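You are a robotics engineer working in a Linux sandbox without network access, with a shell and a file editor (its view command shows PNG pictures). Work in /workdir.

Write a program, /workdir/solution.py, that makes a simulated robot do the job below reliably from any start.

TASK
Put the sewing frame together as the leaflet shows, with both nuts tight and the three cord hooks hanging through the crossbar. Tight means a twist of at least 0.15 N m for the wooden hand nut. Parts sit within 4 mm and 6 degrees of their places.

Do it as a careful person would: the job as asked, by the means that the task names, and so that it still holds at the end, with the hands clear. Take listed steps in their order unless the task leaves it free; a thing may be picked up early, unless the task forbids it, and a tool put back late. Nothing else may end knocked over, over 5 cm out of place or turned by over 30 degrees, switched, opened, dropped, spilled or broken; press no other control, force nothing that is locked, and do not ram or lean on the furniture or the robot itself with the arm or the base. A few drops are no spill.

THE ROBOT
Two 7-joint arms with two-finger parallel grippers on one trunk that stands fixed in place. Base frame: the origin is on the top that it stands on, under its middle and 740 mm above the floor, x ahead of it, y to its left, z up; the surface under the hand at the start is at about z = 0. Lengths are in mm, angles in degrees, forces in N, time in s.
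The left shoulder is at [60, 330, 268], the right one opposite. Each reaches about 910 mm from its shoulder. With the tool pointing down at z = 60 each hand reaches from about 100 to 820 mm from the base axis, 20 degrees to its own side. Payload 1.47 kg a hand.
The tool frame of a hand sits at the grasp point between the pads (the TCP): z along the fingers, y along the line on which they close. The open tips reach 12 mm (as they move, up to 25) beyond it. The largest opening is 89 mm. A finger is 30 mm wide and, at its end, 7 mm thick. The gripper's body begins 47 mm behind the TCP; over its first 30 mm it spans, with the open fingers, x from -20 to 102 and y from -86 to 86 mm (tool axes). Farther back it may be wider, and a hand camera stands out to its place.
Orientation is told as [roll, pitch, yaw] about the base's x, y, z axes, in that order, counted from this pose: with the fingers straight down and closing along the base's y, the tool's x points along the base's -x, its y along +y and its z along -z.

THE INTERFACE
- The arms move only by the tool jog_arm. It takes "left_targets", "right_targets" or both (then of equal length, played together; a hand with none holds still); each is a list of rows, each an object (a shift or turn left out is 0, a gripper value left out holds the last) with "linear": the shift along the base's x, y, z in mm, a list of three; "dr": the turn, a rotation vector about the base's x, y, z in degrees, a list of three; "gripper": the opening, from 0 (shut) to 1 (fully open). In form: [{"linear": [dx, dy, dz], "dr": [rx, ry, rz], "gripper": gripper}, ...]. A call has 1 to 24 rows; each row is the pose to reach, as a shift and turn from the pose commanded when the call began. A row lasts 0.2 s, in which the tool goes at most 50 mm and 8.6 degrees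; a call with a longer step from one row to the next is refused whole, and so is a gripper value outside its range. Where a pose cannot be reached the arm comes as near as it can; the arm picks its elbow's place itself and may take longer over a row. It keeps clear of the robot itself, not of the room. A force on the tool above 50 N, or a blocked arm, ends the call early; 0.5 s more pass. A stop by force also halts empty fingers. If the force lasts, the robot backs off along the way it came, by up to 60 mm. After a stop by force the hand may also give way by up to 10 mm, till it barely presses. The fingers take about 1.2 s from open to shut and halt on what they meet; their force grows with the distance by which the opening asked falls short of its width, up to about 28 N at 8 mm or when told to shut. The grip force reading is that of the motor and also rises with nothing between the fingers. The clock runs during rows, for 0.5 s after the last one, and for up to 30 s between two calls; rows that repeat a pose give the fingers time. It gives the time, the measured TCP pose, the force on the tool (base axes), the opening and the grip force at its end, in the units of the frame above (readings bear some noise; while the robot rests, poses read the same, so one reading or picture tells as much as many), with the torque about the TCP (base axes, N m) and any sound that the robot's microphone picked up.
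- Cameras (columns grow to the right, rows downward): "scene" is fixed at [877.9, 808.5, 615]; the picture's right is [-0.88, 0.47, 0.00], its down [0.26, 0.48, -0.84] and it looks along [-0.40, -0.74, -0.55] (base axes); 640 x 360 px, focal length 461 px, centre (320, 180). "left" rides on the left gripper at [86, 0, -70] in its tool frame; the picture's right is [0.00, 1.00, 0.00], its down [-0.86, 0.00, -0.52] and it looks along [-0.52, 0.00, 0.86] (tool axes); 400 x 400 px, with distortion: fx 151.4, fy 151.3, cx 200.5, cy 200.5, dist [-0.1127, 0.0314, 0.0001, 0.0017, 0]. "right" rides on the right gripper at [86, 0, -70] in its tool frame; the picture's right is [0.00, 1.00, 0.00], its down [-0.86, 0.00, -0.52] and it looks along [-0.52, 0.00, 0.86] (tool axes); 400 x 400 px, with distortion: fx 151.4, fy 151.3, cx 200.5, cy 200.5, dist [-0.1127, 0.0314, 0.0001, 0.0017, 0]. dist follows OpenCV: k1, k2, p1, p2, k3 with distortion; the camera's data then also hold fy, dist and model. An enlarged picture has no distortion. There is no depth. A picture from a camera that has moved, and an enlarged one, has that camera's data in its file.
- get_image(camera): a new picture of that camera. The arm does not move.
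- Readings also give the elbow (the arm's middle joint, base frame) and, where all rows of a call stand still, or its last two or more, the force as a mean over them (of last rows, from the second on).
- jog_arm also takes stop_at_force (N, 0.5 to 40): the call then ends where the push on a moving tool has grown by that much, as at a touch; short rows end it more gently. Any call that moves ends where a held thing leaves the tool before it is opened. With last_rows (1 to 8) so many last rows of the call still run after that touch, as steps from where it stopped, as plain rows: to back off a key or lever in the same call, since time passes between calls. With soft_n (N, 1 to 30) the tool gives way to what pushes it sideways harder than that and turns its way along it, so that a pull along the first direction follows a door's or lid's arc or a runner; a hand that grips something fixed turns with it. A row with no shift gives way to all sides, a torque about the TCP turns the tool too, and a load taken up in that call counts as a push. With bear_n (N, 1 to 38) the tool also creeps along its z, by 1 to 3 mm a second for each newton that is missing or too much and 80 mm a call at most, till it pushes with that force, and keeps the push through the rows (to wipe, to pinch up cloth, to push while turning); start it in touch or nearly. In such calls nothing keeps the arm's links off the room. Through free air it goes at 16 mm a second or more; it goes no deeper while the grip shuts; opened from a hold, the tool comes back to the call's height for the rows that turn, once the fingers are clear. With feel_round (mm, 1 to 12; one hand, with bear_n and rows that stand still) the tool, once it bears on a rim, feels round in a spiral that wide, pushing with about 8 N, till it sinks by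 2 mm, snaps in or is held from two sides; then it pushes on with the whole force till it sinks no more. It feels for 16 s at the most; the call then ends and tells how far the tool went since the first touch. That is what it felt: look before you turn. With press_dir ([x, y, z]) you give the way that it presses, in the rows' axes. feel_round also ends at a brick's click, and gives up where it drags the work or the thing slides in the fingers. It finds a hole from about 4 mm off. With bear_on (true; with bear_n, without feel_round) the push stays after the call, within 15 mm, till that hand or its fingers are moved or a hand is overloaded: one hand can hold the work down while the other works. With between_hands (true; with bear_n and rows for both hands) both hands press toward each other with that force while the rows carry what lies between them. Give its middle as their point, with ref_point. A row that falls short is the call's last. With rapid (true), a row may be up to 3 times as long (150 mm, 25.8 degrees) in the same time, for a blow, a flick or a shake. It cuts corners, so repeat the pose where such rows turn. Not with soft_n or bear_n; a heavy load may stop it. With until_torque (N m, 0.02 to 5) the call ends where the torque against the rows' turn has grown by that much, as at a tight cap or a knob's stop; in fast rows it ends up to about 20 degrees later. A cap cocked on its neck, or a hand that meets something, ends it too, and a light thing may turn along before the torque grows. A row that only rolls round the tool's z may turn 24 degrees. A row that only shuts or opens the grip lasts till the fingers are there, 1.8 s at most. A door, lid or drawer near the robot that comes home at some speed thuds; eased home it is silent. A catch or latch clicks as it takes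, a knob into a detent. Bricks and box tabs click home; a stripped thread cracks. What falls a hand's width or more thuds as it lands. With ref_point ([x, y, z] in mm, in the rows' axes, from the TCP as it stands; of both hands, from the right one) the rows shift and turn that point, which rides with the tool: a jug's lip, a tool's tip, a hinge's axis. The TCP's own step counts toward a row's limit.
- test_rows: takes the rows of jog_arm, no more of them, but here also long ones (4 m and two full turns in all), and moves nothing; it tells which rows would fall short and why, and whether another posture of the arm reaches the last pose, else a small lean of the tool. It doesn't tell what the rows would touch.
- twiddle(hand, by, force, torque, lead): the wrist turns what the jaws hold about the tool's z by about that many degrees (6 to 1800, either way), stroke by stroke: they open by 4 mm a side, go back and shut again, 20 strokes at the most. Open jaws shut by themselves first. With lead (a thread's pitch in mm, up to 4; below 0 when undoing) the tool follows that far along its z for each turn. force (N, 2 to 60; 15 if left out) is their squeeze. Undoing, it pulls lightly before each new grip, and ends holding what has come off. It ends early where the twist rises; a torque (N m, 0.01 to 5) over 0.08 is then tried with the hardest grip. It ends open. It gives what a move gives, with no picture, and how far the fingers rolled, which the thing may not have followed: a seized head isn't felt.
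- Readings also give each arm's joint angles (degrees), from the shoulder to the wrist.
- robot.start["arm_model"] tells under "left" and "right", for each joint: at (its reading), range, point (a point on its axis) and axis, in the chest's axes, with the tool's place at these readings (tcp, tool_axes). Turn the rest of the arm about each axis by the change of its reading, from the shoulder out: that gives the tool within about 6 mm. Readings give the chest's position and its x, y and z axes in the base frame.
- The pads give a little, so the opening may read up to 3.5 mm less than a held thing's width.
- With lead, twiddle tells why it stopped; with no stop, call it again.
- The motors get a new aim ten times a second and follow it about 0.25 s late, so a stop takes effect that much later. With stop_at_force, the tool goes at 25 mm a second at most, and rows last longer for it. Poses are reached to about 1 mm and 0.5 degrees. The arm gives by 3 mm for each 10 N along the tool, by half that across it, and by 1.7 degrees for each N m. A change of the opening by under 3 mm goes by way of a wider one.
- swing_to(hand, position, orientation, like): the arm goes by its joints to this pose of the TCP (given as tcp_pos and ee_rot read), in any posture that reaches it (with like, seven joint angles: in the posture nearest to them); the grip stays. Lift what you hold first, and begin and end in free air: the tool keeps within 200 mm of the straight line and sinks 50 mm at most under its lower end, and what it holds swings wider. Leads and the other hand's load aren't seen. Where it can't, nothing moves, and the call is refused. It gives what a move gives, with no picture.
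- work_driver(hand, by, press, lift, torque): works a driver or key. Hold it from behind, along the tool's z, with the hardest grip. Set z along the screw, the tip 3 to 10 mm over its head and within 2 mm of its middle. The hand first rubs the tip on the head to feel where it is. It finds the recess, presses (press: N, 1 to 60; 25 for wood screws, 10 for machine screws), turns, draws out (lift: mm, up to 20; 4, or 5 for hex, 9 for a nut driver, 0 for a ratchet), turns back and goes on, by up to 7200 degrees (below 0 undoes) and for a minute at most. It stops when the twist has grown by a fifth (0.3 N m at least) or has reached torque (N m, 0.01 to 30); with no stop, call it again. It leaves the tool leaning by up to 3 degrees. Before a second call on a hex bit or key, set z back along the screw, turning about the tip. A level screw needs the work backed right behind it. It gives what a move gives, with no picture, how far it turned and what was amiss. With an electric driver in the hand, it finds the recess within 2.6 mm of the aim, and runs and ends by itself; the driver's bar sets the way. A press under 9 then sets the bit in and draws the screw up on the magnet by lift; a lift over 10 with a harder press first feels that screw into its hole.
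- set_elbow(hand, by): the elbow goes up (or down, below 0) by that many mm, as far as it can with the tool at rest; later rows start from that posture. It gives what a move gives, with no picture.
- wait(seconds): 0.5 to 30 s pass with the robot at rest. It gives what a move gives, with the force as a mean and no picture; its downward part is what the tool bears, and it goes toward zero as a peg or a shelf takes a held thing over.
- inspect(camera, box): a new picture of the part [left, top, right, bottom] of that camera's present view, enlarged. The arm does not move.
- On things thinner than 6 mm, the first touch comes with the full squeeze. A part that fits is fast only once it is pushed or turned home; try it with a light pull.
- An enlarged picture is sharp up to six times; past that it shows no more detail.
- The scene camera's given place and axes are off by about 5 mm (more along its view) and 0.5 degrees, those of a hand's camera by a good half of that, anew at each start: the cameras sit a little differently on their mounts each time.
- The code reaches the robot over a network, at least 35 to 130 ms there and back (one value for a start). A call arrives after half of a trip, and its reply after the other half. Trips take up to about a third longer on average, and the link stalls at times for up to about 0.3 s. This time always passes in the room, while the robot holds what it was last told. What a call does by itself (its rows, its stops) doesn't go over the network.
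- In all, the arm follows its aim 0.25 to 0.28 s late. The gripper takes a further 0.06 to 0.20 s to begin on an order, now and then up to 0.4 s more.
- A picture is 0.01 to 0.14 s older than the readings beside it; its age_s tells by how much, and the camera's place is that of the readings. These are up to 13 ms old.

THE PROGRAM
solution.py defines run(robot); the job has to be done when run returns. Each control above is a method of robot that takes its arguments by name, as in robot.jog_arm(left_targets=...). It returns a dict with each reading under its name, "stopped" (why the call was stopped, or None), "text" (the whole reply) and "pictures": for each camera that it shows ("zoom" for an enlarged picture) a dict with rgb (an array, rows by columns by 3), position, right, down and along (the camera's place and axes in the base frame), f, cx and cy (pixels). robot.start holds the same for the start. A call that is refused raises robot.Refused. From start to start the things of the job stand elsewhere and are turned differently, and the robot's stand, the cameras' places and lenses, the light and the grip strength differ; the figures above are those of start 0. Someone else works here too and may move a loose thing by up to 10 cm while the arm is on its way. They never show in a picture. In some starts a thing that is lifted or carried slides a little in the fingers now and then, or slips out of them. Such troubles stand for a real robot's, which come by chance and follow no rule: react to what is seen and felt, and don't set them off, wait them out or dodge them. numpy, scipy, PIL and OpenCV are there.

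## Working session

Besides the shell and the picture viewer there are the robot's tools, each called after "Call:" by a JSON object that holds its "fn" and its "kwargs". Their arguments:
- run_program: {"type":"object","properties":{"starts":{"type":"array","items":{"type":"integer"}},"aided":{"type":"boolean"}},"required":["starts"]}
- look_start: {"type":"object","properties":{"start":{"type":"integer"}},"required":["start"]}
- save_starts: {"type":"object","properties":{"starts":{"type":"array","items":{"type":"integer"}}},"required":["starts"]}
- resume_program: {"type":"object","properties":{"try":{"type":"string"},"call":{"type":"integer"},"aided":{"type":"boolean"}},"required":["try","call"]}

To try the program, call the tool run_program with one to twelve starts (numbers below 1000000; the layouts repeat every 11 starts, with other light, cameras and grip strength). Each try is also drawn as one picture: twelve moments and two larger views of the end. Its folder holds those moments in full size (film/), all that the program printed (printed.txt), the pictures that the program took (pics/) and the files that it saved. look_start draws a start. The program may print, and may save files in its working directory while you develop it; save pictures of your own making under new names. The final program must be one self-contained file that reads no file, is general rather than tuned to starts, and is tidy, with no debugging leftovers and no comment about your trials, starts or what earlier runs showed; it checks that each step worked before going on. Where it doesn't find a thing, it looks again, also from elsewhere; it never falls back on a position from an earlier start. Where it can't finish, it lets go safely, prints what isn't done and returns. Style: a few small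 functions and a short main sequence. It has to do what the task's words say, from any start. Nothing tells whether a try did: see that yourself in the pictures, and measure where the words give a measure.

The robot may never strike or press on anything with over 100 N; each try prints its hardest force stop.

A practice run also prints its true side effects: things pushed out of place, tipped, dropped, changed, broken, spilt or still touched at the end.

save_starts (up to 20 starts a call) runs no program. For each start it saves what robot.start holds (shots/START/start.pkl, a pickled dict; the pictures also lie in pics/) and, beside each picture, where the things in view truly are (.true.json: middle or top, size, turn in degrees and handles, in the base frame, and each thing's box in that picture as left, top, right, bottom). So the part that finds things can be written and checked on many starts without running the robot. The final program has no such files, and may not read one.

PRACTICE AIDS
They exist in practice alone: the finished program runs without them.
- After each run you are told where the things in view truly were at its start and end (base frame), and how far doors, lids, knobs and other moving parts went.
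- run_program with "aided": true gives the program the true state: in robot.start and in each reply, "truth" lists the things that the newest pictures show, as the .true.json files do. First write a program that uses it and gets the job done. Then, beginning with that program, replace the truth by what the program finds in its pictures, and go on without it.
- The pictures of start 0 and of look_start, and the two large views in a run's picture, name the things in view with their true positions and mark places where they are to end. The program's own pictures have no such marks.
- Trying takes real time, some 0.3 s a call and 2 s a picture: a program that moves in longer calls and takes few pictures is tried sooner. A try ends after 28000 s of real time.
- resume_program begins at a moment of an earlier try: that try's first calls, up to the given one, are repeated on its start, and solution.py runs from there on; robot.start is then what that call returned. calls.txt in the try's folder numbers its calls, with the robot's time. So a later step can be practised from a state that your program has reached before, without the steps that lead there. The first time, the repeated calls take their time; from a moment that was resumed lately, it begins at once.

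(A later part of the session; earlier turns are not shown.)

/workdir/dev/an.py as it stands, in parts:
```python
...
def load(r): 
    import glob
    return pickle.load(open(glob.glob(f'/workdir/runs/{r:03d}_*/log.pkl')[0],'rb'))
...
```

```bash
cd /workdir/dev; sed -n 205,222p ../runs/009_start1/calls.txt | cut -c1-200; python - <<'E'
import pickle,numpy as np
L=pickle.load(open('../runs/009_start1/log.pkl','rb'))
print([t for t in L['views'][87]['truth'] if 'nut' in t['name']])
print([t for t in L['views'][88]['truth'] if 'nut' in t['name']])
print(L['calls'][0][2]["left joints allow a turn about the tool's z of"])
for n,k,r in L['calls'][8:26]:
    print(n,r['time'],r['right_tcp_pos'],r['right_ee_rot'][2],r['right_joint angles'],r.get("right joints allow a turn about the tool's z of"),'|',r['left_ee_rot'][2],r['left_joint angles'][6],r.get("left joints allow a turn about the tool's z of"))
E
cat > /workdir/dev/x1.py <<'E'
import numpy as np
def run(robot):
    def tr():
        r=robot.inspect(camera='left',box=[150,150,260,260])
        t=[t for t in r['truth'] if 'nut' in t['name'] and t['centre'][2]>100]
        return [(x['centre'],x['yaw'],x.get('tilt')) for x in t]
    def jog(tag,rows,**k):
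        r=robot.jog_arm(left_targets=rows,**k)
        print(tag,r['time'],r['left_tcp_pos'],r['left_ee_rot'],'F',r['left_contact_force'],'T',r['left_torque'],'w',r['left_width'],'J',r['left_joint angles'][:3],r['left_joint angles'][6],str(r['stopped'])[:150],{a:b for a,b in r.items() if 'sound' in a or 'heard' in a},flush=True)
        return r
    def roll(a,step,dz=0,**g):
        n=int(np.ceil(abs(a)/step)); return [{'dr':[0,0,a*(i+1)/n],'linear':[0,0,dz*(i+1)/n],**g} for i in range(n)]
    print(tr())
    jog('open',[{'gripper':0.58}])
    jog('back',roll(60,24))
    for s in range(14):
        jog('shut',[{'gripper':0}])
        r=jog('turn',roll(-180,12),bear_n=3,until_torque=0.08)
        print('   ',tr())
        if r['stopped']: break
        jog('open',[{'gripper':0.58}])
        jog('back',roll(180,24))
    for s in range(8):
        r=jog('more',roll(-3,1))
        if abs(r['left_torque'][2])>0.45: break
    print('   ',tr())
E
cp /workdir/dev/x1.py /workdir/solution.py
```

```text
205 313.9 s inspect
206 314.1 s inspect
207 315.6 s jog_arm
208 316.5 s jog_arm
209 317.5 s jog_arm
210 318.4 s jog_arm
211 319.4 s jog_arm
212 320.4 s jog_arm
213 323.9 s jog_arm
214 323.9 s inspect
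215 389.7 s twiddle
216 454.3 s twiddle
217 455.5 s jog_arm
218 456.6 s jog_arm
219 456.7 s inspect
220 459.6 s jog_arm
[{'name': 'wooden hand nut', 'centre': [434.0, -186.0, 226.0], 'size': [34.0, 39.0, 16.0], 'yaw': 150.0, 'tilt': 0, 'foot_top_z': [218.0, 234.0]}, {'name': 'wooden hand nut', 'centre': [453.0, 212.0, 20.0], 'size': [34.0, 39.0, 16.0], 'yaw': 90.0, 'tilt': 0, 'foot_top_z': [12.0, 28.0]}]
[{'name': 'wooden hand nut', 'centre': [433.0, -185.0, 217.0], 'size': [34.0, 39.0, 16.0], 'yaw': -80.0, 'tilt': 0, 'foot_top_z': [209.0, 225.0]}, {'name': 'wooden hand nut', 'centre': [453.0, 212.0, 20.0], 'size': [34.0, 39.0, 16.0], 'yaw': 90.0, 'tilt': 0, 'foot_top_z': [12.0, 28.0]}]
[30.0, -330.0]
jog_arm 55.5 [431.9, -73.2, 127.7] -179.9 [26.4, 4.7, 8.2, 129.2, -0.6, 46.3, 35.0] [140.0, -210.0] | -180.0 7.1 None
jog_arm 59.3 [432.0, -73.4, 197.9] -90.2 [24.9, -1.4, 9.6, 123.6, 0.3, 57.8, -55.5] [230.0, -120.0] | -180.0 7.1 None
jog_arm 63.2 [431.6, -73.7, 308.1] 180.0 [21.2, -5.5, 12.5, 109.6, 1.6, 75.8, 33.3] [140.0, -210.0] | -179.9 7.1 None
jog_arm 67.5 [388.2, -400.7, 339.6] -180.0 [10.1, -29.0, -16.9, 124.4, -7.9, 83.9, -3.9] [260.0, -240.0] | -180.0 7.1 None
swing_to 68.2 [389.1, -400.9, 339.3] -180.0 [10.1, -29.2, -16.8, 124.7, -8.1, 83.4, -3.8] None | -179.9 7.1 None
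jog_arm 72.8 [389.0, -401.1, 339.3] -180.0 [10.0, -29.2, -16.8, 124.7, -8.1, 83.4, -3.8] None | -180.0 52.0 [230.0, -120.0]
jog_arm 77.7 [389.1, -400.9, 339.3] -180.0 [10.1, -29.2, -16.8, 124.7, -8.1, 83.4, -3.8] None | 90.0 -39.1 [140.0, -220.0]
jog_arm 81.6 [389.1, -400.9, 339.3] -180.0 [10.1, -29.2, -16.8, 124.7, -8.1, 83.4, -3.8] None | 179.8 48.6 [260.0, -160.0]
jog_arm 85.4 [389.1, -400.9, 339.3] -180.0 [10.1, -29.2, -16.8, 124.7, -8.1, 83.4, -3.8] None | -90.2 135.8 [320.0, -40.0]
jog_arm 89.2 [389.1, -400.9, 339.3] -180.0 [10.0, -29.2, -16.8, 124.7, -8.1, 83.4, -3.8] None | 179.8 47.7 [230.0, -130.0]
jog_arm 94.6 [389.1, -400.9, 339.3] -180.0 [10.0, -29.2, -16.8, 124.7, -8.1, 83.4, -3.8] None | 179.9 2.0 [240.0, -190.0]
swing_to 95.6 [389.1, -401.0, 339.4] -180.0 [10.0, -29.2, -16.8, 124.7, -8.1, 83.4, -3.8] None | 179.9 -3.5 None
jog_arm 100.9 [389.0, -401.1, 339.3] -180.0 [10.0, -29.2, -16.8, 124.7, -8.1, 83.4, -3.8] None | -90.1 109.1 [320.0, -70.0]
jog_arm 104.0 [389.1, -401.0, 339.3] -180.0 [10.0, -29.2, -16.8, 124.7, -8.1, 83.4, -3.8] None | -89.8 109.7 [320.0, -70.0]
jog_arm 106.0 [389.1, -400.9, 339.3] -180.0 [10.0, -29.2, -16.8, 124.7, -8.1, 83.4, -3.8] None | -89.8 109.9 [320.0, -110.0]
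jog_arm 107.0 [389.1, -400.9, 339.3] -180.0 [10.0, -29.2, -16.8, 124.7, -8.1, 83.4, -3.8] None | -89.8 109.9 [320.0, -110.0]
jog_arm 108.0 [389.1, -400.9, 339.3] -180.0 [10.0, -29.2, -16.8, 124.7, -8.1, 83.4, -3.8] None | -89.8 109.9 [320.0, -110.0]
jog_arm 108.9 [389.1, -400.9, 339.3] -180.0 [10.0, -29.2, -16.8, 124.7, -8.1, 83.4, -3.8] None | -89.8 109.8 [320.0, -110.0]
```

Call:
{"fn": "resume_program", "kwargs": {"try": "009_start1", "call": 214, "aided": true}}

```text
start 1: the program ran to its end; ended at 431 s after 70 calls; force stops 0; side effects: sewing nut0 is still touched; picture: runs/010_start1/film.png
truly, at the start (base frame, mm): upright middle [388.0, -358.0, 121.0], turned 90.0 degrees; upright middle [388.0, -278.0, 121.0], turned 90.0 degrees; collar middle [513.0, -358.0, 18.0], turned 90.0 degrees; collar middle [513.0, -278.0, 18.0], turned 90.0 degrees; crossbar middle [538.0, -73.0, 27.0], turned 90.0 degrees; cord hook middle [353.0, 127.0, 57.0], turned 90.0 degrees; cord hook middle [353.0, 172.0, 57.0], turned 90.0 degrees; cord hook middle [353.0, 217.0, 57.0], turned 90.0 degrees; fence strip middle [538.0, 172.0, 23.0], turned 90.0 degrees; wooden hand nut middle [453.0, 132.0, 20.0], turned 90.0 degrees; wooden hand nut middle [453.0, 212.0, 20.0], turned 90.0 degrees; frame bed middle [398.0, -73.0, 30.0], turned 90.0 degrees; green work board middle [448.0, -73.0, 38.0], turned 90.0 degrees; leaflet middle [171.0, 26.0, 133.0], turned 90.0 degrees
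truly, at the end (base frame, mm): upright middle [431.0, -189.0, 125.0], turned 84.0 degrees; upright middle [441.0, 36.0, 125.0], turned 87.0 degrees; collar middle [513.0, -358.0, 18.0], turned 90.0 degrees; collar middle [513.0, -278.0, 18.0], turned 90.0 degrees; crossbar middle [538.0, -73.0, 27.0], turned 90.0 degrees; cord hook middle [353.0, 127.0, 57.0], turned 90.0 degrees; cord hook middle [353.0, 172.0, 57.0], turned 90.0 degrees; cord hook middle [353.0, 217.0, 57.0], turned 90.0 degrees; fence strip middle [436.0, -76.0, 50.0], turned 87.0 degrees; wooden hand nut middle [431.0, -189.0, 216.0], turned 144.0 degrees; wooden hand nut middle [453.0, 212.0, 20.0], turned 90.0 degrees; frame bed middle [401.0, -74.0, 30.0], turned 87.0 degrees; green work board middle [448.0, -73.0, 38.0], turned 90.0 degrees; leaflet middle [171.0, 26.0, 133.0], turned 90.0 degrees
1] F [0.2, 2.7, 3.0] T [0.29, 0.0, -0.01] w 33.5 J [37.0, 38.0, 27.4] -57.3 None {}
    [([432.0, -189.0, 218.0], 150.0, 1)]
open 405.9 [432.8, -187.9, 225.9] [-0.1, 0.2, 60.1] F [0.5, -0.3, -0.3] T [-0.02, 0.01, 0.01] w 51.6 J [36.6, 37.4, 27.6] -57.2 None {}
back 408.0 [431.9, -188.0, 226.3] [0.1, 0.0, -119.6] F [0.1, -0.2, 0.5] T [0.01, 0.0, -0.02] w 51.6 J [55.8, 34.8, -2.3] 114.1 None {}
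shut 409.4 [432.2, -187.8, 226.2] [0.1, 0.0, -119.9] F [-0.7, -0.2, 0.6] T [-0.01, 0.02, 0.0] w 33.5 J [55.7, 34.8, -2.2] 113.8 None {}
turn 413.0 [432.5, -186.8, 225.7] [0.3, -0.4, 60.0] F [0.8, 3.0, 3.0] T [0.24, -0.05, 0.04] w 33.5 J [37.0, 37.8, 27.5] -57.1 None {}
    [([431.0, -189.0, 217.0], -30.0, 1)]
open 414.2 [431.5, -187.9, 224.4] [0.2, 0.1, 60.0] F [-0.3, 0.2, 0.1] T [0.0, 0.01, 0.0] w 52.0 J [36.7, 37.6, 27.7] -57.2 None {}
back 416.5 [431.8, -188.4, 224.4] [0.0, 0.1, -119.9] F [0.0, -0.1, 0.1] T [0.01, 0.03, 0.0] w 52.0 J [55.8, 35.0, -2.2] 113.9 None {}
shut 418.4 [431.7, -188.4, 224.5] [0.1, 0.1, -120.0] F [-0.4, -0.3, 0.8] T [-0.07, -0.01, 0.0] w 33.5 J [55.8, 34.9, -2.1] 113.8 None {}
turn 421.9 [432.6, -186.4, 223.9] [0.3, -0.5, 75.9] F [0.3, 1.2, 0.7] T [-0.01, -0.02, -0.15] w 33.5 J [38.5, 37.5, 24.9] -42.1 stopped in row 15 (left hand): the torque grew by the amount asked; the commanded pose is now the measured one {}
    [([432.0, -190.0, 216.0], 166.0, 2)]
more 423.1 [433.6, -186.3, 224.0] [0.6, -0.4, 73.5] F [0.5, 0.6, 0.2] T [0.02, 0.01, 0.1] w 33.5 J [38.2, 37.8, 25.3] -44.5 None {}
more 424.3 [433.5, -186.6, 224.0] [0.6, -0.4, 70.7] F [-0.2, 2.6, -0.6] T [0.06, 0.0, 0.18] w 33.5 J [38.0, 38.0, 25.7] -47.2 None {}
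more 425.5 [433.5, -186.8, 224.0] [0.6, -0.5, 67.5] F [0.8, 2.3, 0.1] T [0.08, 0.01, 0.18] w 33.5 J [37.8, 38.2, 26.2] -50.1 None {}
more 426.6 [433.0, -186.4, 224.0] [0.5, -0.4, 64.8] F [1.9, 0.6, 0.0] T [-0.12, -0.1, 0.2] w 33.5 J [37.4, 38.0, 26.7] -52.6 None {}
more 427.8 [432.8, -186.1, 224.0] [0.4, -0.3, 61.8] F [0.0, 1.4, -0.6] T [0.0, 0.02, 0.21] w 33.5 J [37.0, 37.8, 27.2] -55.5 None {}
more 429.0 [433.1, -186.4, 224.0] [0.5, -0.3, 58.7] F [0.9, 2.3, -0.3] T [0.05, 0.01, 0.21] w 33.5 J [36.8, 38.1, 27.7] -58.4 None {}
more 430.1 [433.0, -186.3, 224.0] [0.5, 0.1, 56.0] F [0.1, 1.3, 0.2] T [-0.12, 0.08, 0.35] w 33.5 J [36.2, 38.0, 28.3] -61.1 None {}
more 431.3 [433.0, -186.4, 224.0] [0.5, -0.2, 53.1] F [0.0, 0.2, -0.5] T [-0.21, 0.09, 0.47] w 33.5 J [36.1, 38.2, 28.7] -63.8 None {}
    [([431.0, -189.0, 216.0], 144.0, 0)]
```

```bash
cd /workdir; grep -v "^open\|^back" runs/010_start1/printed.txt | cut -c1-200 | head -40
```

```text
[([433.0, -186.0, 226.0], 150.0, 0)]
shut 324.5 [432.6, -187.6, 246.4] [0.1, 0.1, -119.7] F [-0.1, -1.2, -0.4] T [0.01, 0.0, 0.02] w 33.9 J [59.1, 35.1, -7.6] 112.3 None {}
turn 328.1 [433.1, -186.5, 245.5] [0.5, -0.2, 59.9] F [0.7, 1.5, 2.2] T [0.28, -0.06, 0.03] w 33.5 J [40.4, 37.1, 22.5] -59.3 None {}
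    [([432.0, -189.0, 226.0], -30.0, 1)]
shut 332.9 [432.9, -187.1, 244.9] [0.0, -0.1, -119.8] F [-0.4, 0.7, 0.5] T [0.01, -0.02, 0.0] w 33.4 J [58.0, 34.9, -6.0] 112.6 None {}
turn 336.7 [432.6, -186.5, 244.1] [0.3, -0.2, 60.0] F [-0.2, 1.4, 2.5] T [0.23, 0.13, 0.04] w 33.4 J [39.5, 37.1, 23.9] -58.7 None {}
    [([431.0, -188.0, 225.0], 150.0, 1)]
shut 341.4 [433.1, -187.5, 242.2] [0.1, 0.0, -119.9] F [-0.7, 0.3, -0.9] T [-0.03, 0.01, 0.0] w 33.4 J [57.3, 35.0, -4.9] 112.9 None {}
turn 345.0 [432.6, -186.9, 241.4] [0.4, -0.1, 59.8] F [0.6, 2.0, 1.6] T [0.17, -0.04, -0.02] w 33.4 J [38.8, 37.4, 25.0] -58.5 None {}
    [([431.0, -189.0, 224.0], -30.0, 1)]
shut 349.7 [433.1, -188.1, 240.5] [0.1, 0.0, -119.9] F [-0.8, 0.1, -0.2] T [-0.02, -0.03, 0.0] w 33.5 J [56.8, 34.9, -4.0] 113.1 None {}
turn 353.3 [433.4, -187.7, 239.7] [0.6, -0.1, 59.8] F [-0.5, 2.8, 4.2] T [0.28, 0.13, 0.02] w 33.5 J [38.4, 37.9, 25.7] -58.4 None {}
    [([432.0, -190.0, 223.0], 150.0, 1)]
shut 358.6 [432.8, -188.2, 238.6] [0.1, 0.1, -119.8] F [-0.5, -0.5, 0.1] T [-0.04, 0.01, 0.01] w 33.6 J [56.5, 35.1, -3.5] 113.5 None {}
turn 362.2 [433.2, -187.5, 237.7] [0.6, -0.2, 60.1] F [-1.3, 2.7, 2.9] T [0.11, 0.25, 0.01] w 33.6 J [38.2, 38.1, 26.1] -57.8 None {}
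    [([431.0, -190.0, 222.0], -30.0, 2)]
shut 366.9 [432.7, -187.9, 236.5] [0.1, 0.0, -119.8] F [0.8, 0.8, -0.6] T [0.0, -0.04, 0.02] w 33.6 J [56.3, 34.9, -3.1] 113.6 None {}
turn 370.7 [432.7, -187.1, 235.3] [0.3, -0.2, 59.7] F [0.2, 1.6, 2.3] T [0.06, 0.01, 0.01] w 33.6 J [37.7, 37.7, 26.6] -57.9 None {}
    [([431.0, -189.0, 221.0], 150.0, 1)]
shut 375.6 [432.6, -188.1, 233.7] [0.2, 0.0, -119.7] F [0.0, 0.6, 0.0] T [0.0, -0.05, -0.01] w 33.9 J [56.1, 34.8, -2.8] 113.7 None {}
turn 379.2 [432.9, -186.7, 233.0] [0.5, -0.2, 60.0] F [0.2, 2.0, 1.9] T [0.25, 0.0, 0.0] w 33.9 J [37.5, 37.9, 26.9] -57.6 None {}
    [([431.0, -189.0, 220.0], -30.0, 1)]
shut 384.0 [432.7, -188.1, 232.1] [0.2, -0.1, -119.8] F [-1.0, -0.3, 0.6] T [-0.02, 0.0, 0.0] w 33.6 J [55.9, 34.8, -2.5] 113.7 None {}
turn 387.5 [433.3, -187.1, 231.4] [0.5, -0.1, 59.8] F [0.6, 2.5, 2.7] T [0.23, 0.07, 0.02] w 33.6 J [37.3, 38.0, 27.2] -57.7 None {}
    [([431.0, -190.0, 220.0], 150.0, 2)]
shut 392.3 [432.2, -188.3, 230.2] [0.2, -0.1, -120.0] F [0.2, -0.2, -0.4] T [-0.01, 0.02, 0.0] w 33.8 J [55.8, 34.7, -2.3] 113.6 None {}
turn 395.9 [433.0, -187.1, 229.3] [0.4, -0.3, 60.1] F [0.6, 4.4, 3.4] T [0.27, 0.18, 0.02] w 33.8 J [37.2, 38.0, 27.3] -57.3 None {}
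    [([431.0, -190.0, 219.0], -30.0, 2)]
shut 401.1 [432.3, -187.5, 228.2] [0.1, -0.1, -119.9] F [-0.7, 0.0, -0.1] T [0.01, 0.03, 0.01] w 33.5 J [55.7, 34.7, -2.2] 113.7 None {}
turn 404.6 [433.4, -186.7, 227.4] [0.5, -0.2, 60.1] F [0.2, 2.7, 3.0] T [0.29, 0.0, -0.01] w 33.5 J [37.0, 38.0, 27.4] -57.3 None {}
    [([432.0, -189.0, 218.0], 150.0, 1)]
shut 409.4 [432.2, -187.8, 226.2] [0.1, 0.0, -119.9] F [-0.7, -0.2, 0.6] T [-0.01, 0.02, 0.0] w 33.5 J [55.7, 34.8, -2.2] 113.8 None {}
turn 413.0 [432.5, -186.8, 225.7] [0.3, -0.4, 60.0] F [0.8, 3.0, 3.0] T [0.24, -0.05, 0.04] w 33.5 J [37.0, 37.8, 27.5] -57.1 None {}
    [([431.0, -189.0, 217.0], -30.0, 1)]
shut 418.4 [431.7, -188.4, 224.5] [0.1, 0.1, -120.0] F [-0.4, -0.3, 0.8] T [-0.07, -0.01, 0.0] w 33.5 J [55.8, 34.9, -2.1] 113.8 None {}
turn 421.9 [432.6, -186.4, 223.9] [0.3, -0.5, 75.9] F [0.3, 1.2, 0.7] T [-0.01, -0.02, -0.15] w 33.5 J [38.5, 37.5, 24.9] -42.1 stopped in row 15 (left hand): the torque grew by the amount asked; the 
    [([432.0, -190.0, 216.0], 166.0, 2)]
more 423.1 [433.6, -186.3, 224.0] [0.6, -0.4, 73.5] F [0.5, 0.6, 0.2] T [0.02, 0.01, 0.1] w 33.5 J [38.2, 37.8, 25.3] -44.5 None {}
more 424.3 [433.5, -186.6, 224.0] [0.6, -0.4, 70.7] F [-0.2, 2.6, -0.6] T [0.06, 0.0, 0.18] w 33.5 J [38.0, 38.0, 25.7] -47.2 None {}
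more 425.5 [433.5, -186.8, 224.0] [0.6, -0.5, 67.5] F [0.8, 2.3, 0.1] T [0.08, 0.01, 0.18] w 33.5 J [37.8, 38.2, 26.2] -50.1 None {}
```

```bash
cat > /workdir/dev/x1.py <<'E'
import numpy as np
def run(robot):
    def tr():
        r=robot.inspect(camera='left',box=[100,100,300,300])
        t=[t for t in r['truth'] if 'nut' in t['name'] and t['centre'][2]>100 or 'bed' in t['name']]
        return [(x['centre'],x['yaw'],x.get('tilt')) for x in t]
    def show(tag,r):
        print(tag,r['time'],r['left_tcp_pos'],r['left_ee_rot'],'F',r['left_contact_force'],'T',r['left_torque'],'w',r['left_width'],'J',r['left_joint angles'][:3],r['left_joint angles'][6],str(r['stopped'])[:250],{a:b for a,b in r.items() if not a.startswith(('left', 'right', 'chest')) and a not in ('text', 'time', 'pictures', 'stopped', 'truth')},flush=True)
        return r
    def jog(tag,rows,**k): return show(tag,robot.jog_arm(left_targets=rows,**k))
    def roll(a,step,dz=0,**g):
        n=int(np.ceil(abs(a)/step))+0; n=max(n,1); return [{'dr':[0,0,a*(i+1)/n],'linear':[0,0,dz*(i+1)/n],**g} for i in range(n)]
    for by in (120,240,360,480,480,480,480,480):
        r=show(f'tw{by}',robot.twiddle(hand='left',by=by,lead=2,torque=0.25))
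        print('   ',tr())
        if r['stopped']: print(r['text'][-600:]); break
        back=(54-r['left_joint angles'][6]+60)//60*60
        jog('back',roll(back,24))
    r=show('again',robot.twiddle(hand='left',by=60,lead=2,torque=0.25)); print('   ',tr())
E
cp /workdir/dev/x1.py /workdir/solution.py
```

```text
(no output)
```

Call:
{"fn": "resume_program", "kwargs": {"try": "009_start1", "call": 214, "aided": true}}

```text
start 1: the program ran to its end; ended at 498 s after 22 calls; force stops 0; side effects: none; picture: runs/011_start1/film.png
truly, at the start (base frame, mm): upright middle [388.0, -358.0, 121.0], turned 90.0 degrees; upright middle [388.0, -278.0, 121.0], turned 90.0 degrees; collar middle [513.0, -358.0, 18.0], turned 90.0 degrees; collar middle [513.0, -278.0, 18.0], turned 90.0 degrees; crossbar middle [538.0, -73.0, 27.0], turned 90.0 degrees; cord hook middle [353.0, 127.0, 57.0], turned 90.0 degrees; cord hook middle [353.0, 172.0, 57.0], turned 90.0 degrees; cord hook middle [353.0, 217.0, 57.0], turned 90.0 degrees; fence strip middle [538.0, 172.0, 23.0], turned 90.0 degrees; wooden hand nut middle [453.0, 132.0, 20.0], turned 90.0 degrees; wooden hand nut middle [453.0, 212.0, 20.0], turned 90.0 degrees; frame bed middle [398.0, -73.0, 30.0], turned 90.0 degrees; green work board middle [448.0, -73.0, 38.0], turned 90.0 degrees; leaflet middle [171.0, 26.0, 133.0], turned 90.0 degrees
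truly, at the end (base frame, mm): upright middle [428.0, -184.0, 125.0], turned 73.0 degrees; upright middle [492.0, 31.0, 125.0], turned 73.0 degrees; collar middle [513.0, -358.0, 18.0], turned 90.0 degrees; collar middle [513.0, -278.0, 18.0], turned 90.0 degrees; crossbar middle [539.0, -73.0, 27.0], turned 89.0 degrees; cord hook middle [353.0, 127.0, 57.0], turned 90.0 degrees; cord hook middle [353.0, 172.0, 57.0], turned 90.0 degrees; cord hook middle [353.0, 217.0, 57.0], turned 90.0 degrees; fence strip middle [460.0, -76.0, 50.0], turned 73.0 degrees; wooden hand nut middle [428.0, -184.0, 216.0], turned 132.0 degrees; wooden hand nut middle [453.0, 212.0, 20.0], turned 90.0 degrees; frame bed middle [427.0, -67.0, 30.0], turned 73.0 degrees; green work board middle [448.0, -73.0, 38.0], turned 90.0 degrees; leaflet middle [171.0, 26.0, 133.0], turned 90.0 degrees
, 0), ([398.0, -73.0, 30.0], 90.0, 0)]
back 372.6 [432.8, -185.5, 241.0] [0.1, -1.0, -179.8] F [0.3, -0.2, 0.2] T [-0.03, 0.04, -0.02] w 50.9 J [50.8, 35.1, 4.7] 55.2 None {}
tw480 403.9 [436.1, -186.0, 239.1] [1.4, 0.2, 59.8] F [-0.6, 0.2, 0.2] T [0.02, 0.02, 0.02] w 50.9 J [39.0, 38.6, 24.5] -59.3 None {'fingers rolled': 480.0, 'strokes': 4}
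    [([433.0, -185.0, 221.0], 30.0, 0), ([398.0, -73.0, 30.0], 90.0, 0)]
back 405.6 [436.4, -185.7, 238.6] [1.4, 0.2, 179.7] F [-1.1, 0.0, 0.0] T [0.05, 0.0, 0.01] w 50.9 J [50.2, 33.7, 5.3] 54.8 None {}
tw480 436.8 [435.1, -182.3, 236.8] [-2.0, 1.4, 59.8] F [-0.1, 0.8, 0.2] T [0.01, -0.01, 0.01] w 50.9 J [36.2, 33.7, 25.7] -58.9 None {'fingers rolled': 480.0, 'strokes': 4}
    [([433.0, -185.0, 218.0], -90.0, 0), ([398.0, -73.0, 30.0], 90.0, 0)]
back 438.4 [434.7, -182.7, 236.5] [-2.1, 1.2, 179.8] F [0.5, -0.7, 0.2] T [-0.05, 0.02, -0.01] w 50.9 J [51.3, 35.5, 5.3] 56.5 None {}
tw480 470.4 [432.3, -185.3, 236.2] [-0.1, -2.2, 59.6] F [0.4, 0.6, -0.7] T [0.02, -0.02, 0.02] w 50.9 J [39.9, 37.3, 24.2] -57.8 None {'fingers rolled': 480.0, 'strokes': 4}
    [([433.0, -185.0, 216.0], 151.0, 0), ([398.0, -73.0, 30.0], 90.0, 0)]
back 472.2 [432.0, -185.0, 235.7] [-0.2, -2.3, 180.0] F [-1.5, 0.5, -1.2] T [-0.04, -0.05, -0.02] w 50.9 J [50.1, 36.1, 5.6] 54.9 None {}
tw480 484.9 [431.5, -185.2, 236.1] [0.2, -2.6, 172.1] F [-0.2, -0.3, 0.2] T [0.0, -0.05, -0.01] w 50.9 J [49.1, 36.3, 7.1] 47.3 the twist at the wrist rose to the torque asked for {'fingers rolled': 2.0, 'strokes': 2}
    [([431.0, -185.0, 216.0], 142.0, 0), ([412.0, -69.0, 30.0], 82.0, 0)]
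 angles: [49.1, 36.3, 7.1, 64.7, -2.2, 80.8, 47.3]
left_elbow: [194.6, 164.8, 472.3]
right_tcp_pos: [389.3, -400.3, 341.0]
right_ee_rot: [0.0, 0.0, -179.8]
right_contact_force: [-0.3, -0.3, 0.6]
right_mean force: [0.09, 0.12, 0.05]
right_torque: [0.01, 0.01, 0.04]
right_width: 42.2
right_gripper_force: 0.0
right_joint angles: [11.2, -29.2, -17.5, 124.2, -8.5, 83.9, -3.4]
right_elbow: [-32.6, -364.2, 548.3]
chest position: [-0.2, 0.0, 268.0]
chest axes: [[1.0, 0.0, 0.0], [0.0, 1.0, 0.0], [0.0, 0.0, 1.0]]
fingers rolled: 2.0
strokes: 2
stopped: the twist at the wrist rose to the torque asked for
again 498.0 [431.9, -185.2, 236.1] [0.5, -2.9, 161.9] F [0.2, 0.0, 0.2] T [-0.01, 0.01, 0.0] w 50.9 J [48.0, 37.0, 8.8] 37.7 the twist at the wrist rose to the torque asked for {'fingers rolled': 2.0, 'strokes': 2}
    [([428.0, -184.0, 216.0], 132.0, 0), ([427.0, -67.0, 30.0], 73.0, 0)]
```

```bash
cd /workdir; cat runs/011_start1/printed.txt | cut -c1-420 | head -60
```

```text
tw120 328.3 [433.5, -187.4, 245.3] [0.3, 0.3, 60.0] F [0.3, 0.0, -0.1] T [0.01, 0.0, 0.01] w 50.9 J [40.7, 37.0, 21.8] -59.6 None {'fingers rolled': 120.0, 'strokes': 2}
    [([433.0, -185.0, 226.0], 30.0, 0), ([398.0, -73.0, 30.0], 90.0, 0)]
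back 329.9 [434.2, -187.9, 244.8] [0.2, 0.3, -179.6] F [-0.4, 0.3, 0.5] T [-0.01, 0.01, -0.01] w 50.9 J [52.6, 34.9, 2.6] 55.3 None {}
tw240 349.1 [433.3, -186.0, 244.0] [-0.4, 0.5, 120.0] F [-0.8, 0.5, 0.1] T [-0.02, -0.02, 0.01] w 50.9 J [45.7, 34.6, 13.3] -1.7 None {'fingers rolled': 240.0, 'strokes': 3}
    [([433.0, -185.0, 225.0], 150.0, 0), ([398.0, -73.0, 30.0], 90.0, 0)]
back 350.3 [434.1, -186.2, 243.8] [-0.8, 0.5, -179.9] F [-0.5, -0.6, 0.1] T [-0.02, -0.02, -0.01] w 50.9 J [52.1, 35.3, 3.6] 55.8 None {}
tw360 370.4 [433.4, -185.5, 241.8] [0.0, -0.8, -0.1] F [0.3, -0.2, -0.3] T [0.01, 0.0, 0.04] w 50.9 J [33.4, 37.9, 33.7] -115.4 None {'fingers rolled': 360.0, 'strokes': 3}
    [([433.0, -185.0, 223.0], 150.0, 0), ([398.0, -73.0, 30.0], 90.0, 0)]
back 372.6 [432.8, -185.5, 241.0] [0.1, -1.0, -179.8] F [0.3, -0.2, 0.2] T [-0.03, 0.04, -0.02] w 50.9 J [50.8, 35.1, 4.7] 55.2 None {}
tw480 403.9 [436.1, -186.0, 239.1] [1.4, 0.2, 59.8] F [-0.6, 0.2, 0.2] T [0.02, 0.02, 0.02] w 50.9 J [39.0, 38.6, 24.5] -59.3 None {'fingers rolled': 480.0, 'strokes': 4}
    [([433.0, -185.0, 221.0], 30.0, 0), ([398.0, -73.0, 30.0], 90.0, 0)]
back 405.6 [436.4, -185.7, 238.6] [1.4, 0.2, 179.7] F [-1.1, 0.0, 0.0] T [0.05, 0.0, 0.01] w 50.9 J [50.2, 33.7, 5.3] 54.8 None {}
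tw480 436.8 [435.1, -182.3, 236.8] [-2.0, 1.4, 59.8] F [-0.1, 0.8, 0.2] T [0.01, -0.01, 0.01] w 50.9 J [36.2, 33.7, 25.7] -58.9 None {'fingers rolled': 480.0, 'strokes': 4}
    [([433.0, -185.0, 218.0], -90.0, 0), ([398.0, -73.0, 30.0], 90.0, 0)]
back 438.4 [434.7, -182.7, 236.5] [-2.1, 1.2, 179.8] F [0.5, -0.7, 0.2] T [-0.05, 0.02, -0.01] w 50.9 J [51.3, 35.5, 5.3] 56.5 None {}
tw480 470.4 [432.3, -185.3, 236.2] [-0.1, -2.2, 59.6] F [0.4, 0.6, -0.7] T [0.02, -0.02, 0.02] w 50.9 J [39.9, 37.3, 24.2] -57.8 None {'fingers rolled': 480.0, 'strokes': 4}
    [([433.0, -185.0, 216.0], 151.0, 0), ([398.0, -73.0, 30.0], 90.0, 0)]
back 472.2 [432.0, -185.0, 235.7] [-0.2, -2.3, 180.0] F [-1.5, 0.5, -1.2] T [-0.04, -0.05, -0.02] w 50.9 J [50.1, 36.1, 5.6] 54.9 None {}
tw480 484.9 [431.5, -185.2, 236.1] [0.2, -2.6, 172.1] F [-0.2, -0.3, 0.2] T [0.0, -0.05, -0.01] w 50.9 J [49.1, 36.3, 7.1] 47.3 the twist at the wrist rose to the torque asked for {'fingers rolled': 2.0, 'strokes': 2}
    [([431.0, -185.0, 216.0], 142.0, 0), ([412.0, -69.0, 30.0], 82.0, 0)]
 angles: [49.1, 36.3, 7.1, 64.7, -2.2, 80.8, 47.3]
left_elbow: [194.6, 164.8, 472.3]
right_tcp_pos: [389.3, -400.3, 341.0]
right_ee_rot: [0.0, 0.0, -179.8]
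right_contact_force: [-0.3, -0.3, 0.6]
right_mean force: [0.09, 0.12, 0.05]
right_torque: [0.01, 0.01, 0.04]
right_width: 42.2
right_gripper_force: 0.0
right_joint angles: [11.2, -29.2, -17.5, 124.2, -8.5, 83.9, -3.4]
right_elbow: [-32.6, -364.2, 548.3]
chest position: [-0.2, 0.0, 268.0]
chest axes: [[1.0, 0.0, 0.0], [0.0, 1.0, 0.0], [0.0, 0.0, 1.0]]
fingers rolled: 2.0
strokes: 2
stopped: the twist at the wrist rose to the torque asked for
again 498.0 [431.9, -185.2, 236.1] [0.5, -2.9, 161.9] F [0.2, 0.0, 0.2] T [-0.01, 0.01, 0.0] w 50.9 J [48.0, 37.0, 8.8] 37.7 the twist at the wrist rose to the torque asked for {'fingers rolled': 2.0, 'strokes': 2}
    [([428.0, -184.0, 216.0], 132.0, 0), ([427.0, -67.0, 30.0], 73.0, 0)]
```

```bash
cat > /workdir/dev/x1.py <<'E'
import numpy as np
def run(robot):
    def tr():
        r=robot.inspect(camera='left',box=[50,50,350,350])
        t=[t for t in r['truth'] if 'nut' in t['name'] and t['centre'][2]>100 or 'bed' in t['name'] or 'upright' in t['name'] and t['centre'][1]<-100]
        return [(x['name'][-3:],[int(v) for v in x['centre']],x['yaw'],x.get('tilt')) for x in t]
    def show(tag,r,truth=False):
        print(tag,r['left_tcp_pos'],r['left_ee_rot'],'F',r['left_contact_force'],'T',r['left_torque'],'w',r['left_width'],str(r['stopped'] or '')[:90],{a:b for a,b in r.items() if not a.startswith(('left', 'right', 'chest','stopped')) and a not in ('text', 'time', 'pictures', 'truth')} or '',tr() if truth else '',flush=True)
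        return r
    def jog(tag,rows,truth=False,**k): return show(tag,robot.jog_arm(left_targets=rows,**k),truth)
    def roll(a,step,dz=0,**g):
        n=int(np.ceil(abs(a)/step))+0; n=max(n,1); return [{'dr':[0,0,a*(i+1)/n],'linear':[0,0,dz*(i+1)/n],**g} for i in range(n)]
    for by in (540,540,540,420):
        r=show(f'tw{by}',robot.twiddle(hand='left',by=by,lead=1.75,torque=0.1),True)
        if r['stopped']: break
        back=(54-r['left_joint angles'][6]+30)//60*60+(60 if by==420 else 0)
        r=jog('back',roll(back,24)) if back else r
        from scipy.spatial.transform import Rotation as R
        e=r['left_ee_rot']; d=(R.from_euler('z',e[2],degrees=True)*R.from_euler('xyz',e,degrees=True).inv()).as_rotvec(degrees=True)
        p=r['left_tcp_pos']
        jog('fix',[{'linear':[433.3-p[0],-185.6-p[1],0],'dr':d.tolist()}]*2)
    jog('shut',[{'gripper':0}],True)
    jog('turn',roll(-90,10),True)
    for s in range(22):
        r=jog('more',roll(-2,1),True)
        if r['left_torque'][2]>0.42: break
    jog('open',[{'gripper':0.58}],True)
    jog('shut',[{'gripper':0}],True)
    for s in range(14):
        r=jog('undo',roll(2,1),True)
    jog('undo',roll(20,5),True)
    jog('bear',[{}]*4,True,bear_n=20)
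    jog('turn',roll(-20,5),True,bear_n=20)
    for s in range(16):
        r=jog('more',roll(-2,1),True,bear_n=20)
        if r['left_torque'][2]>0.55: break
    jog('open',[{'gripper':0.58}],True)
E
cp /workdir/dev/x1.py /workdir/solution.py
```

```text
(no output)
```

Call:
{"fn": "resume_program", "kwargs": {"try": "009_start1", "call": 214, "aided": true}}

```text
start 1: the program ran to its end; ended at 524 s after 128 calls; force stops 0; side effects: none; picture: runs/012_start1/film.png
truly, at the start (base frame, mm): upright middle [388.0, -358.0, 121.0], turned 90.0 degrees; upright middle [388.0, -278.0, 121.0], turned 90.0 degrees; collar middle [513.0, -358.0, 18.0], turned 90.0 degrees; collar middle [513.0, -278.0, 18.0], turned 90.0 degrees; crossbar middle [538.0, -73.0, 27.0], turned 90.0 degrees; cord hook middle [353.0, 127.0, 57.0], turned 90.0 degrees; cord hook middle [353.0, 172.0, 57.0], turned 90.0 degrees; cord hook middle [353.0, 217.0, 57.0], turned 90.0 degrees; fence strip middle [538.0, 172.0, 23.0], turned 90.0 degrees; wooden hand nut middle [453.0, 132.0, 20.0], turned 90.0 degrees; wooden hand nut middle [453.0, 212.0, 20.0], turned 90.0 degrees; frame bed middle [398.0, -73.0, 30.0], turned 90.0 degrees; green work board middle [448.0, -73.0, 38.0], turned 90.0 degrees; leaflet middle [171.0, 26.0, 133.0], turned 90.0 degrees
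truly, at the end (base frame, mm): upright middle [433.0, -185.0, 125.0], turned 84.0 degrees; upright middle [454.0, 38.0, 125.0], turned 85.0 degrees; collar middle [513.0, -358.0, 18.0], turned 90.0 degrees; collar middle [513.0, -278.0, 18.0], turned 90.0 degrees; crossbar middle [538.0, -73.0, 27.0], turned 90.0 degrees; cord hook middle [353.0, 127.0, 57.0], turned 90.0 degrees; cord hook middle [353.0, 172.0, 57.0], turned 90.0 degrees; cord hook middle [353.0, 217.0, 57.0], turned 90.0 degrees; fence strip middle [444.0, -73.0, 50.0], turned 85.0 degrees; wooden hand nut middle [433.0, -185.0, 216.0], turned 144.0 degrees; wooden hand nut middle [453.0, 212.0, 20.0], turned 90.0 degrees; frame bed middle [409.0, -70.0, 30.0], turned 85.0 degrees; green work board middle [448.0, -73.0, 38.0], turned 90.0 degrees; leaflet middle [171.0, 26.0, 133.0], turned 90.0 degrees
16], 163.0, 1), ('bed', [400, -73, 30], 89.0, 0)]
more [433.9, -187.7, 236.4] [0.1, 1.2, 130.7] F [-1.0, 0.9, 20.1] T [0.03, -0.05, 0.11] w 33.6   [('ght', [433, -187, 125], 87.0, 1), ('nut', [434, -188, 216], 161.0, 1), ('bed', [400, -73, 30], 89.0, 0)]
more [434.2, -188.2, 236.4] [0.1, 1.1, 128.5] F [-1.5, 1.8, 20.5] T [0.06, 0.08, 0.14] w 33.6   [('ght', [433, -187, 125], 87.0, 1), ('nut', [434, -189, 216], 159.0, 1), ('bed', [400, -73, 30], 89.0, 0)]
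more [434.3, -187.9, 236.3] [0.1, 1.1, 126.7] F [-1.2, 1.1, 21.1] T [0.05, 0.04, 0.16] w 33.6   [('ght', [433, -187, 125], 87.0, 1), ('nut', [435, -188, 216], 157.0, 1), ('bed', [400, -73, 30], 89.0, 0)]
more [434.1, -188.1, 236.3] [0.0, 1.1, 124.7] F [-2.1, 2.8, 21.1] T [0.02, 0.06, 0.17] w 33.6   [('ght', [433, -187, 125], 87.0, 1), ('nut', [434, -188, 216], 155.0, 1), ('bed', [400, -73, 30], 89.0, 0)]
more [434.1, -188.3, 236.2] [0.1, 1.0, 122.6] F [-1.9, 2.6, 20.2] T [0.08, 0.03, 0.21] w 33.8   [('ght', [433, -187, 125], 87.0, 1), ('nut', [434, -189, 216], 153.0, 1), ('bed', [400, -73, 30], 89.0, 0)]
more [434.2, -187.9, 236.1] [0.1, 1.0, 120.7] F [-1.8, 1.9, 19.8] T [0.09, 0.0, 0.21] w 33.8   [('ght', [433, -187, 125], 87.0, 1), ('nut', [434, -188, 216], 151.0, 1), ('bed', [400, -73, 30], 89.0, 0)]
more [434.3, -188.0, 236.1] [0.1, 1.0, 118.7] F [-1.7, 2.1, 20.0] T [0.06, 0.06, 0.19] w 33.8   [('ght', [433, -187, 125], 87.0, 1), ('nut', [434, -189, 216], 149.0, 1), ('bed', [400, -73, 30], 89.0, 0)]
more [434.1, -188.1, 236.0] [0.0, 1.0, 116.6] F [-1.6, 2.4, 20.1] T [0.04, 0.07, 0.22] w 33.8   [('ght', [433, -187, 125], 87.0, 1), ('nut', [434, -189, 216], 147.0, 1), ('bed', [400, -73, 30], 89.0, 0)]
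more [434.5, -187.5, 235.9] [0.1, 0.9, 115.0] F [-2.2, 2.5, 19.0] T [0.0, 0.04, 0.45] w 33.8   [('ght', [433, -187, 125], 86.0, 1), ('nut', [435, -188, 216], 145.0, 1), ('bed', [400, -73, 30], 89.0, 0)]
more [434.3, -187.4, 235.9] [0.0, 0.9, 113.1] F [-2.3, 2.5, 19.6] T [0.05, 0.05, 0.5] w 33.8   [('ght', [433, -187, 125], 84.0, 1), ('nut', [434, -188, 216], 144.0, 1), ('bed', [403, -72, 30], 87.0, 0)]
more [434.0, -187.9, 235.6] [-0.3, 0.7, 110.7] F [-1.7, 3.5, 20.2] T [-0.04, 0.07, 0.44] w 33.8   [('ght', [434, -187, 125], 82.0, 1), ('nut', [434, -188, 216], 141.0, 1), ('bed', [409, -70, 30], 85.0, 0)]
open [434.0, -187.2, 235.6] [-0.3, 0.7, 111.0] F [0.5, -0.3, 0.2] T [-0.01, -0.03, 0.01] w 51.3   [('ght', [433, -185, 125], 84.0, 0), ('nut', [433, -185, 216], 144.0, 0), ('bed', [409, -70, 30], 85.0, 0)]
```

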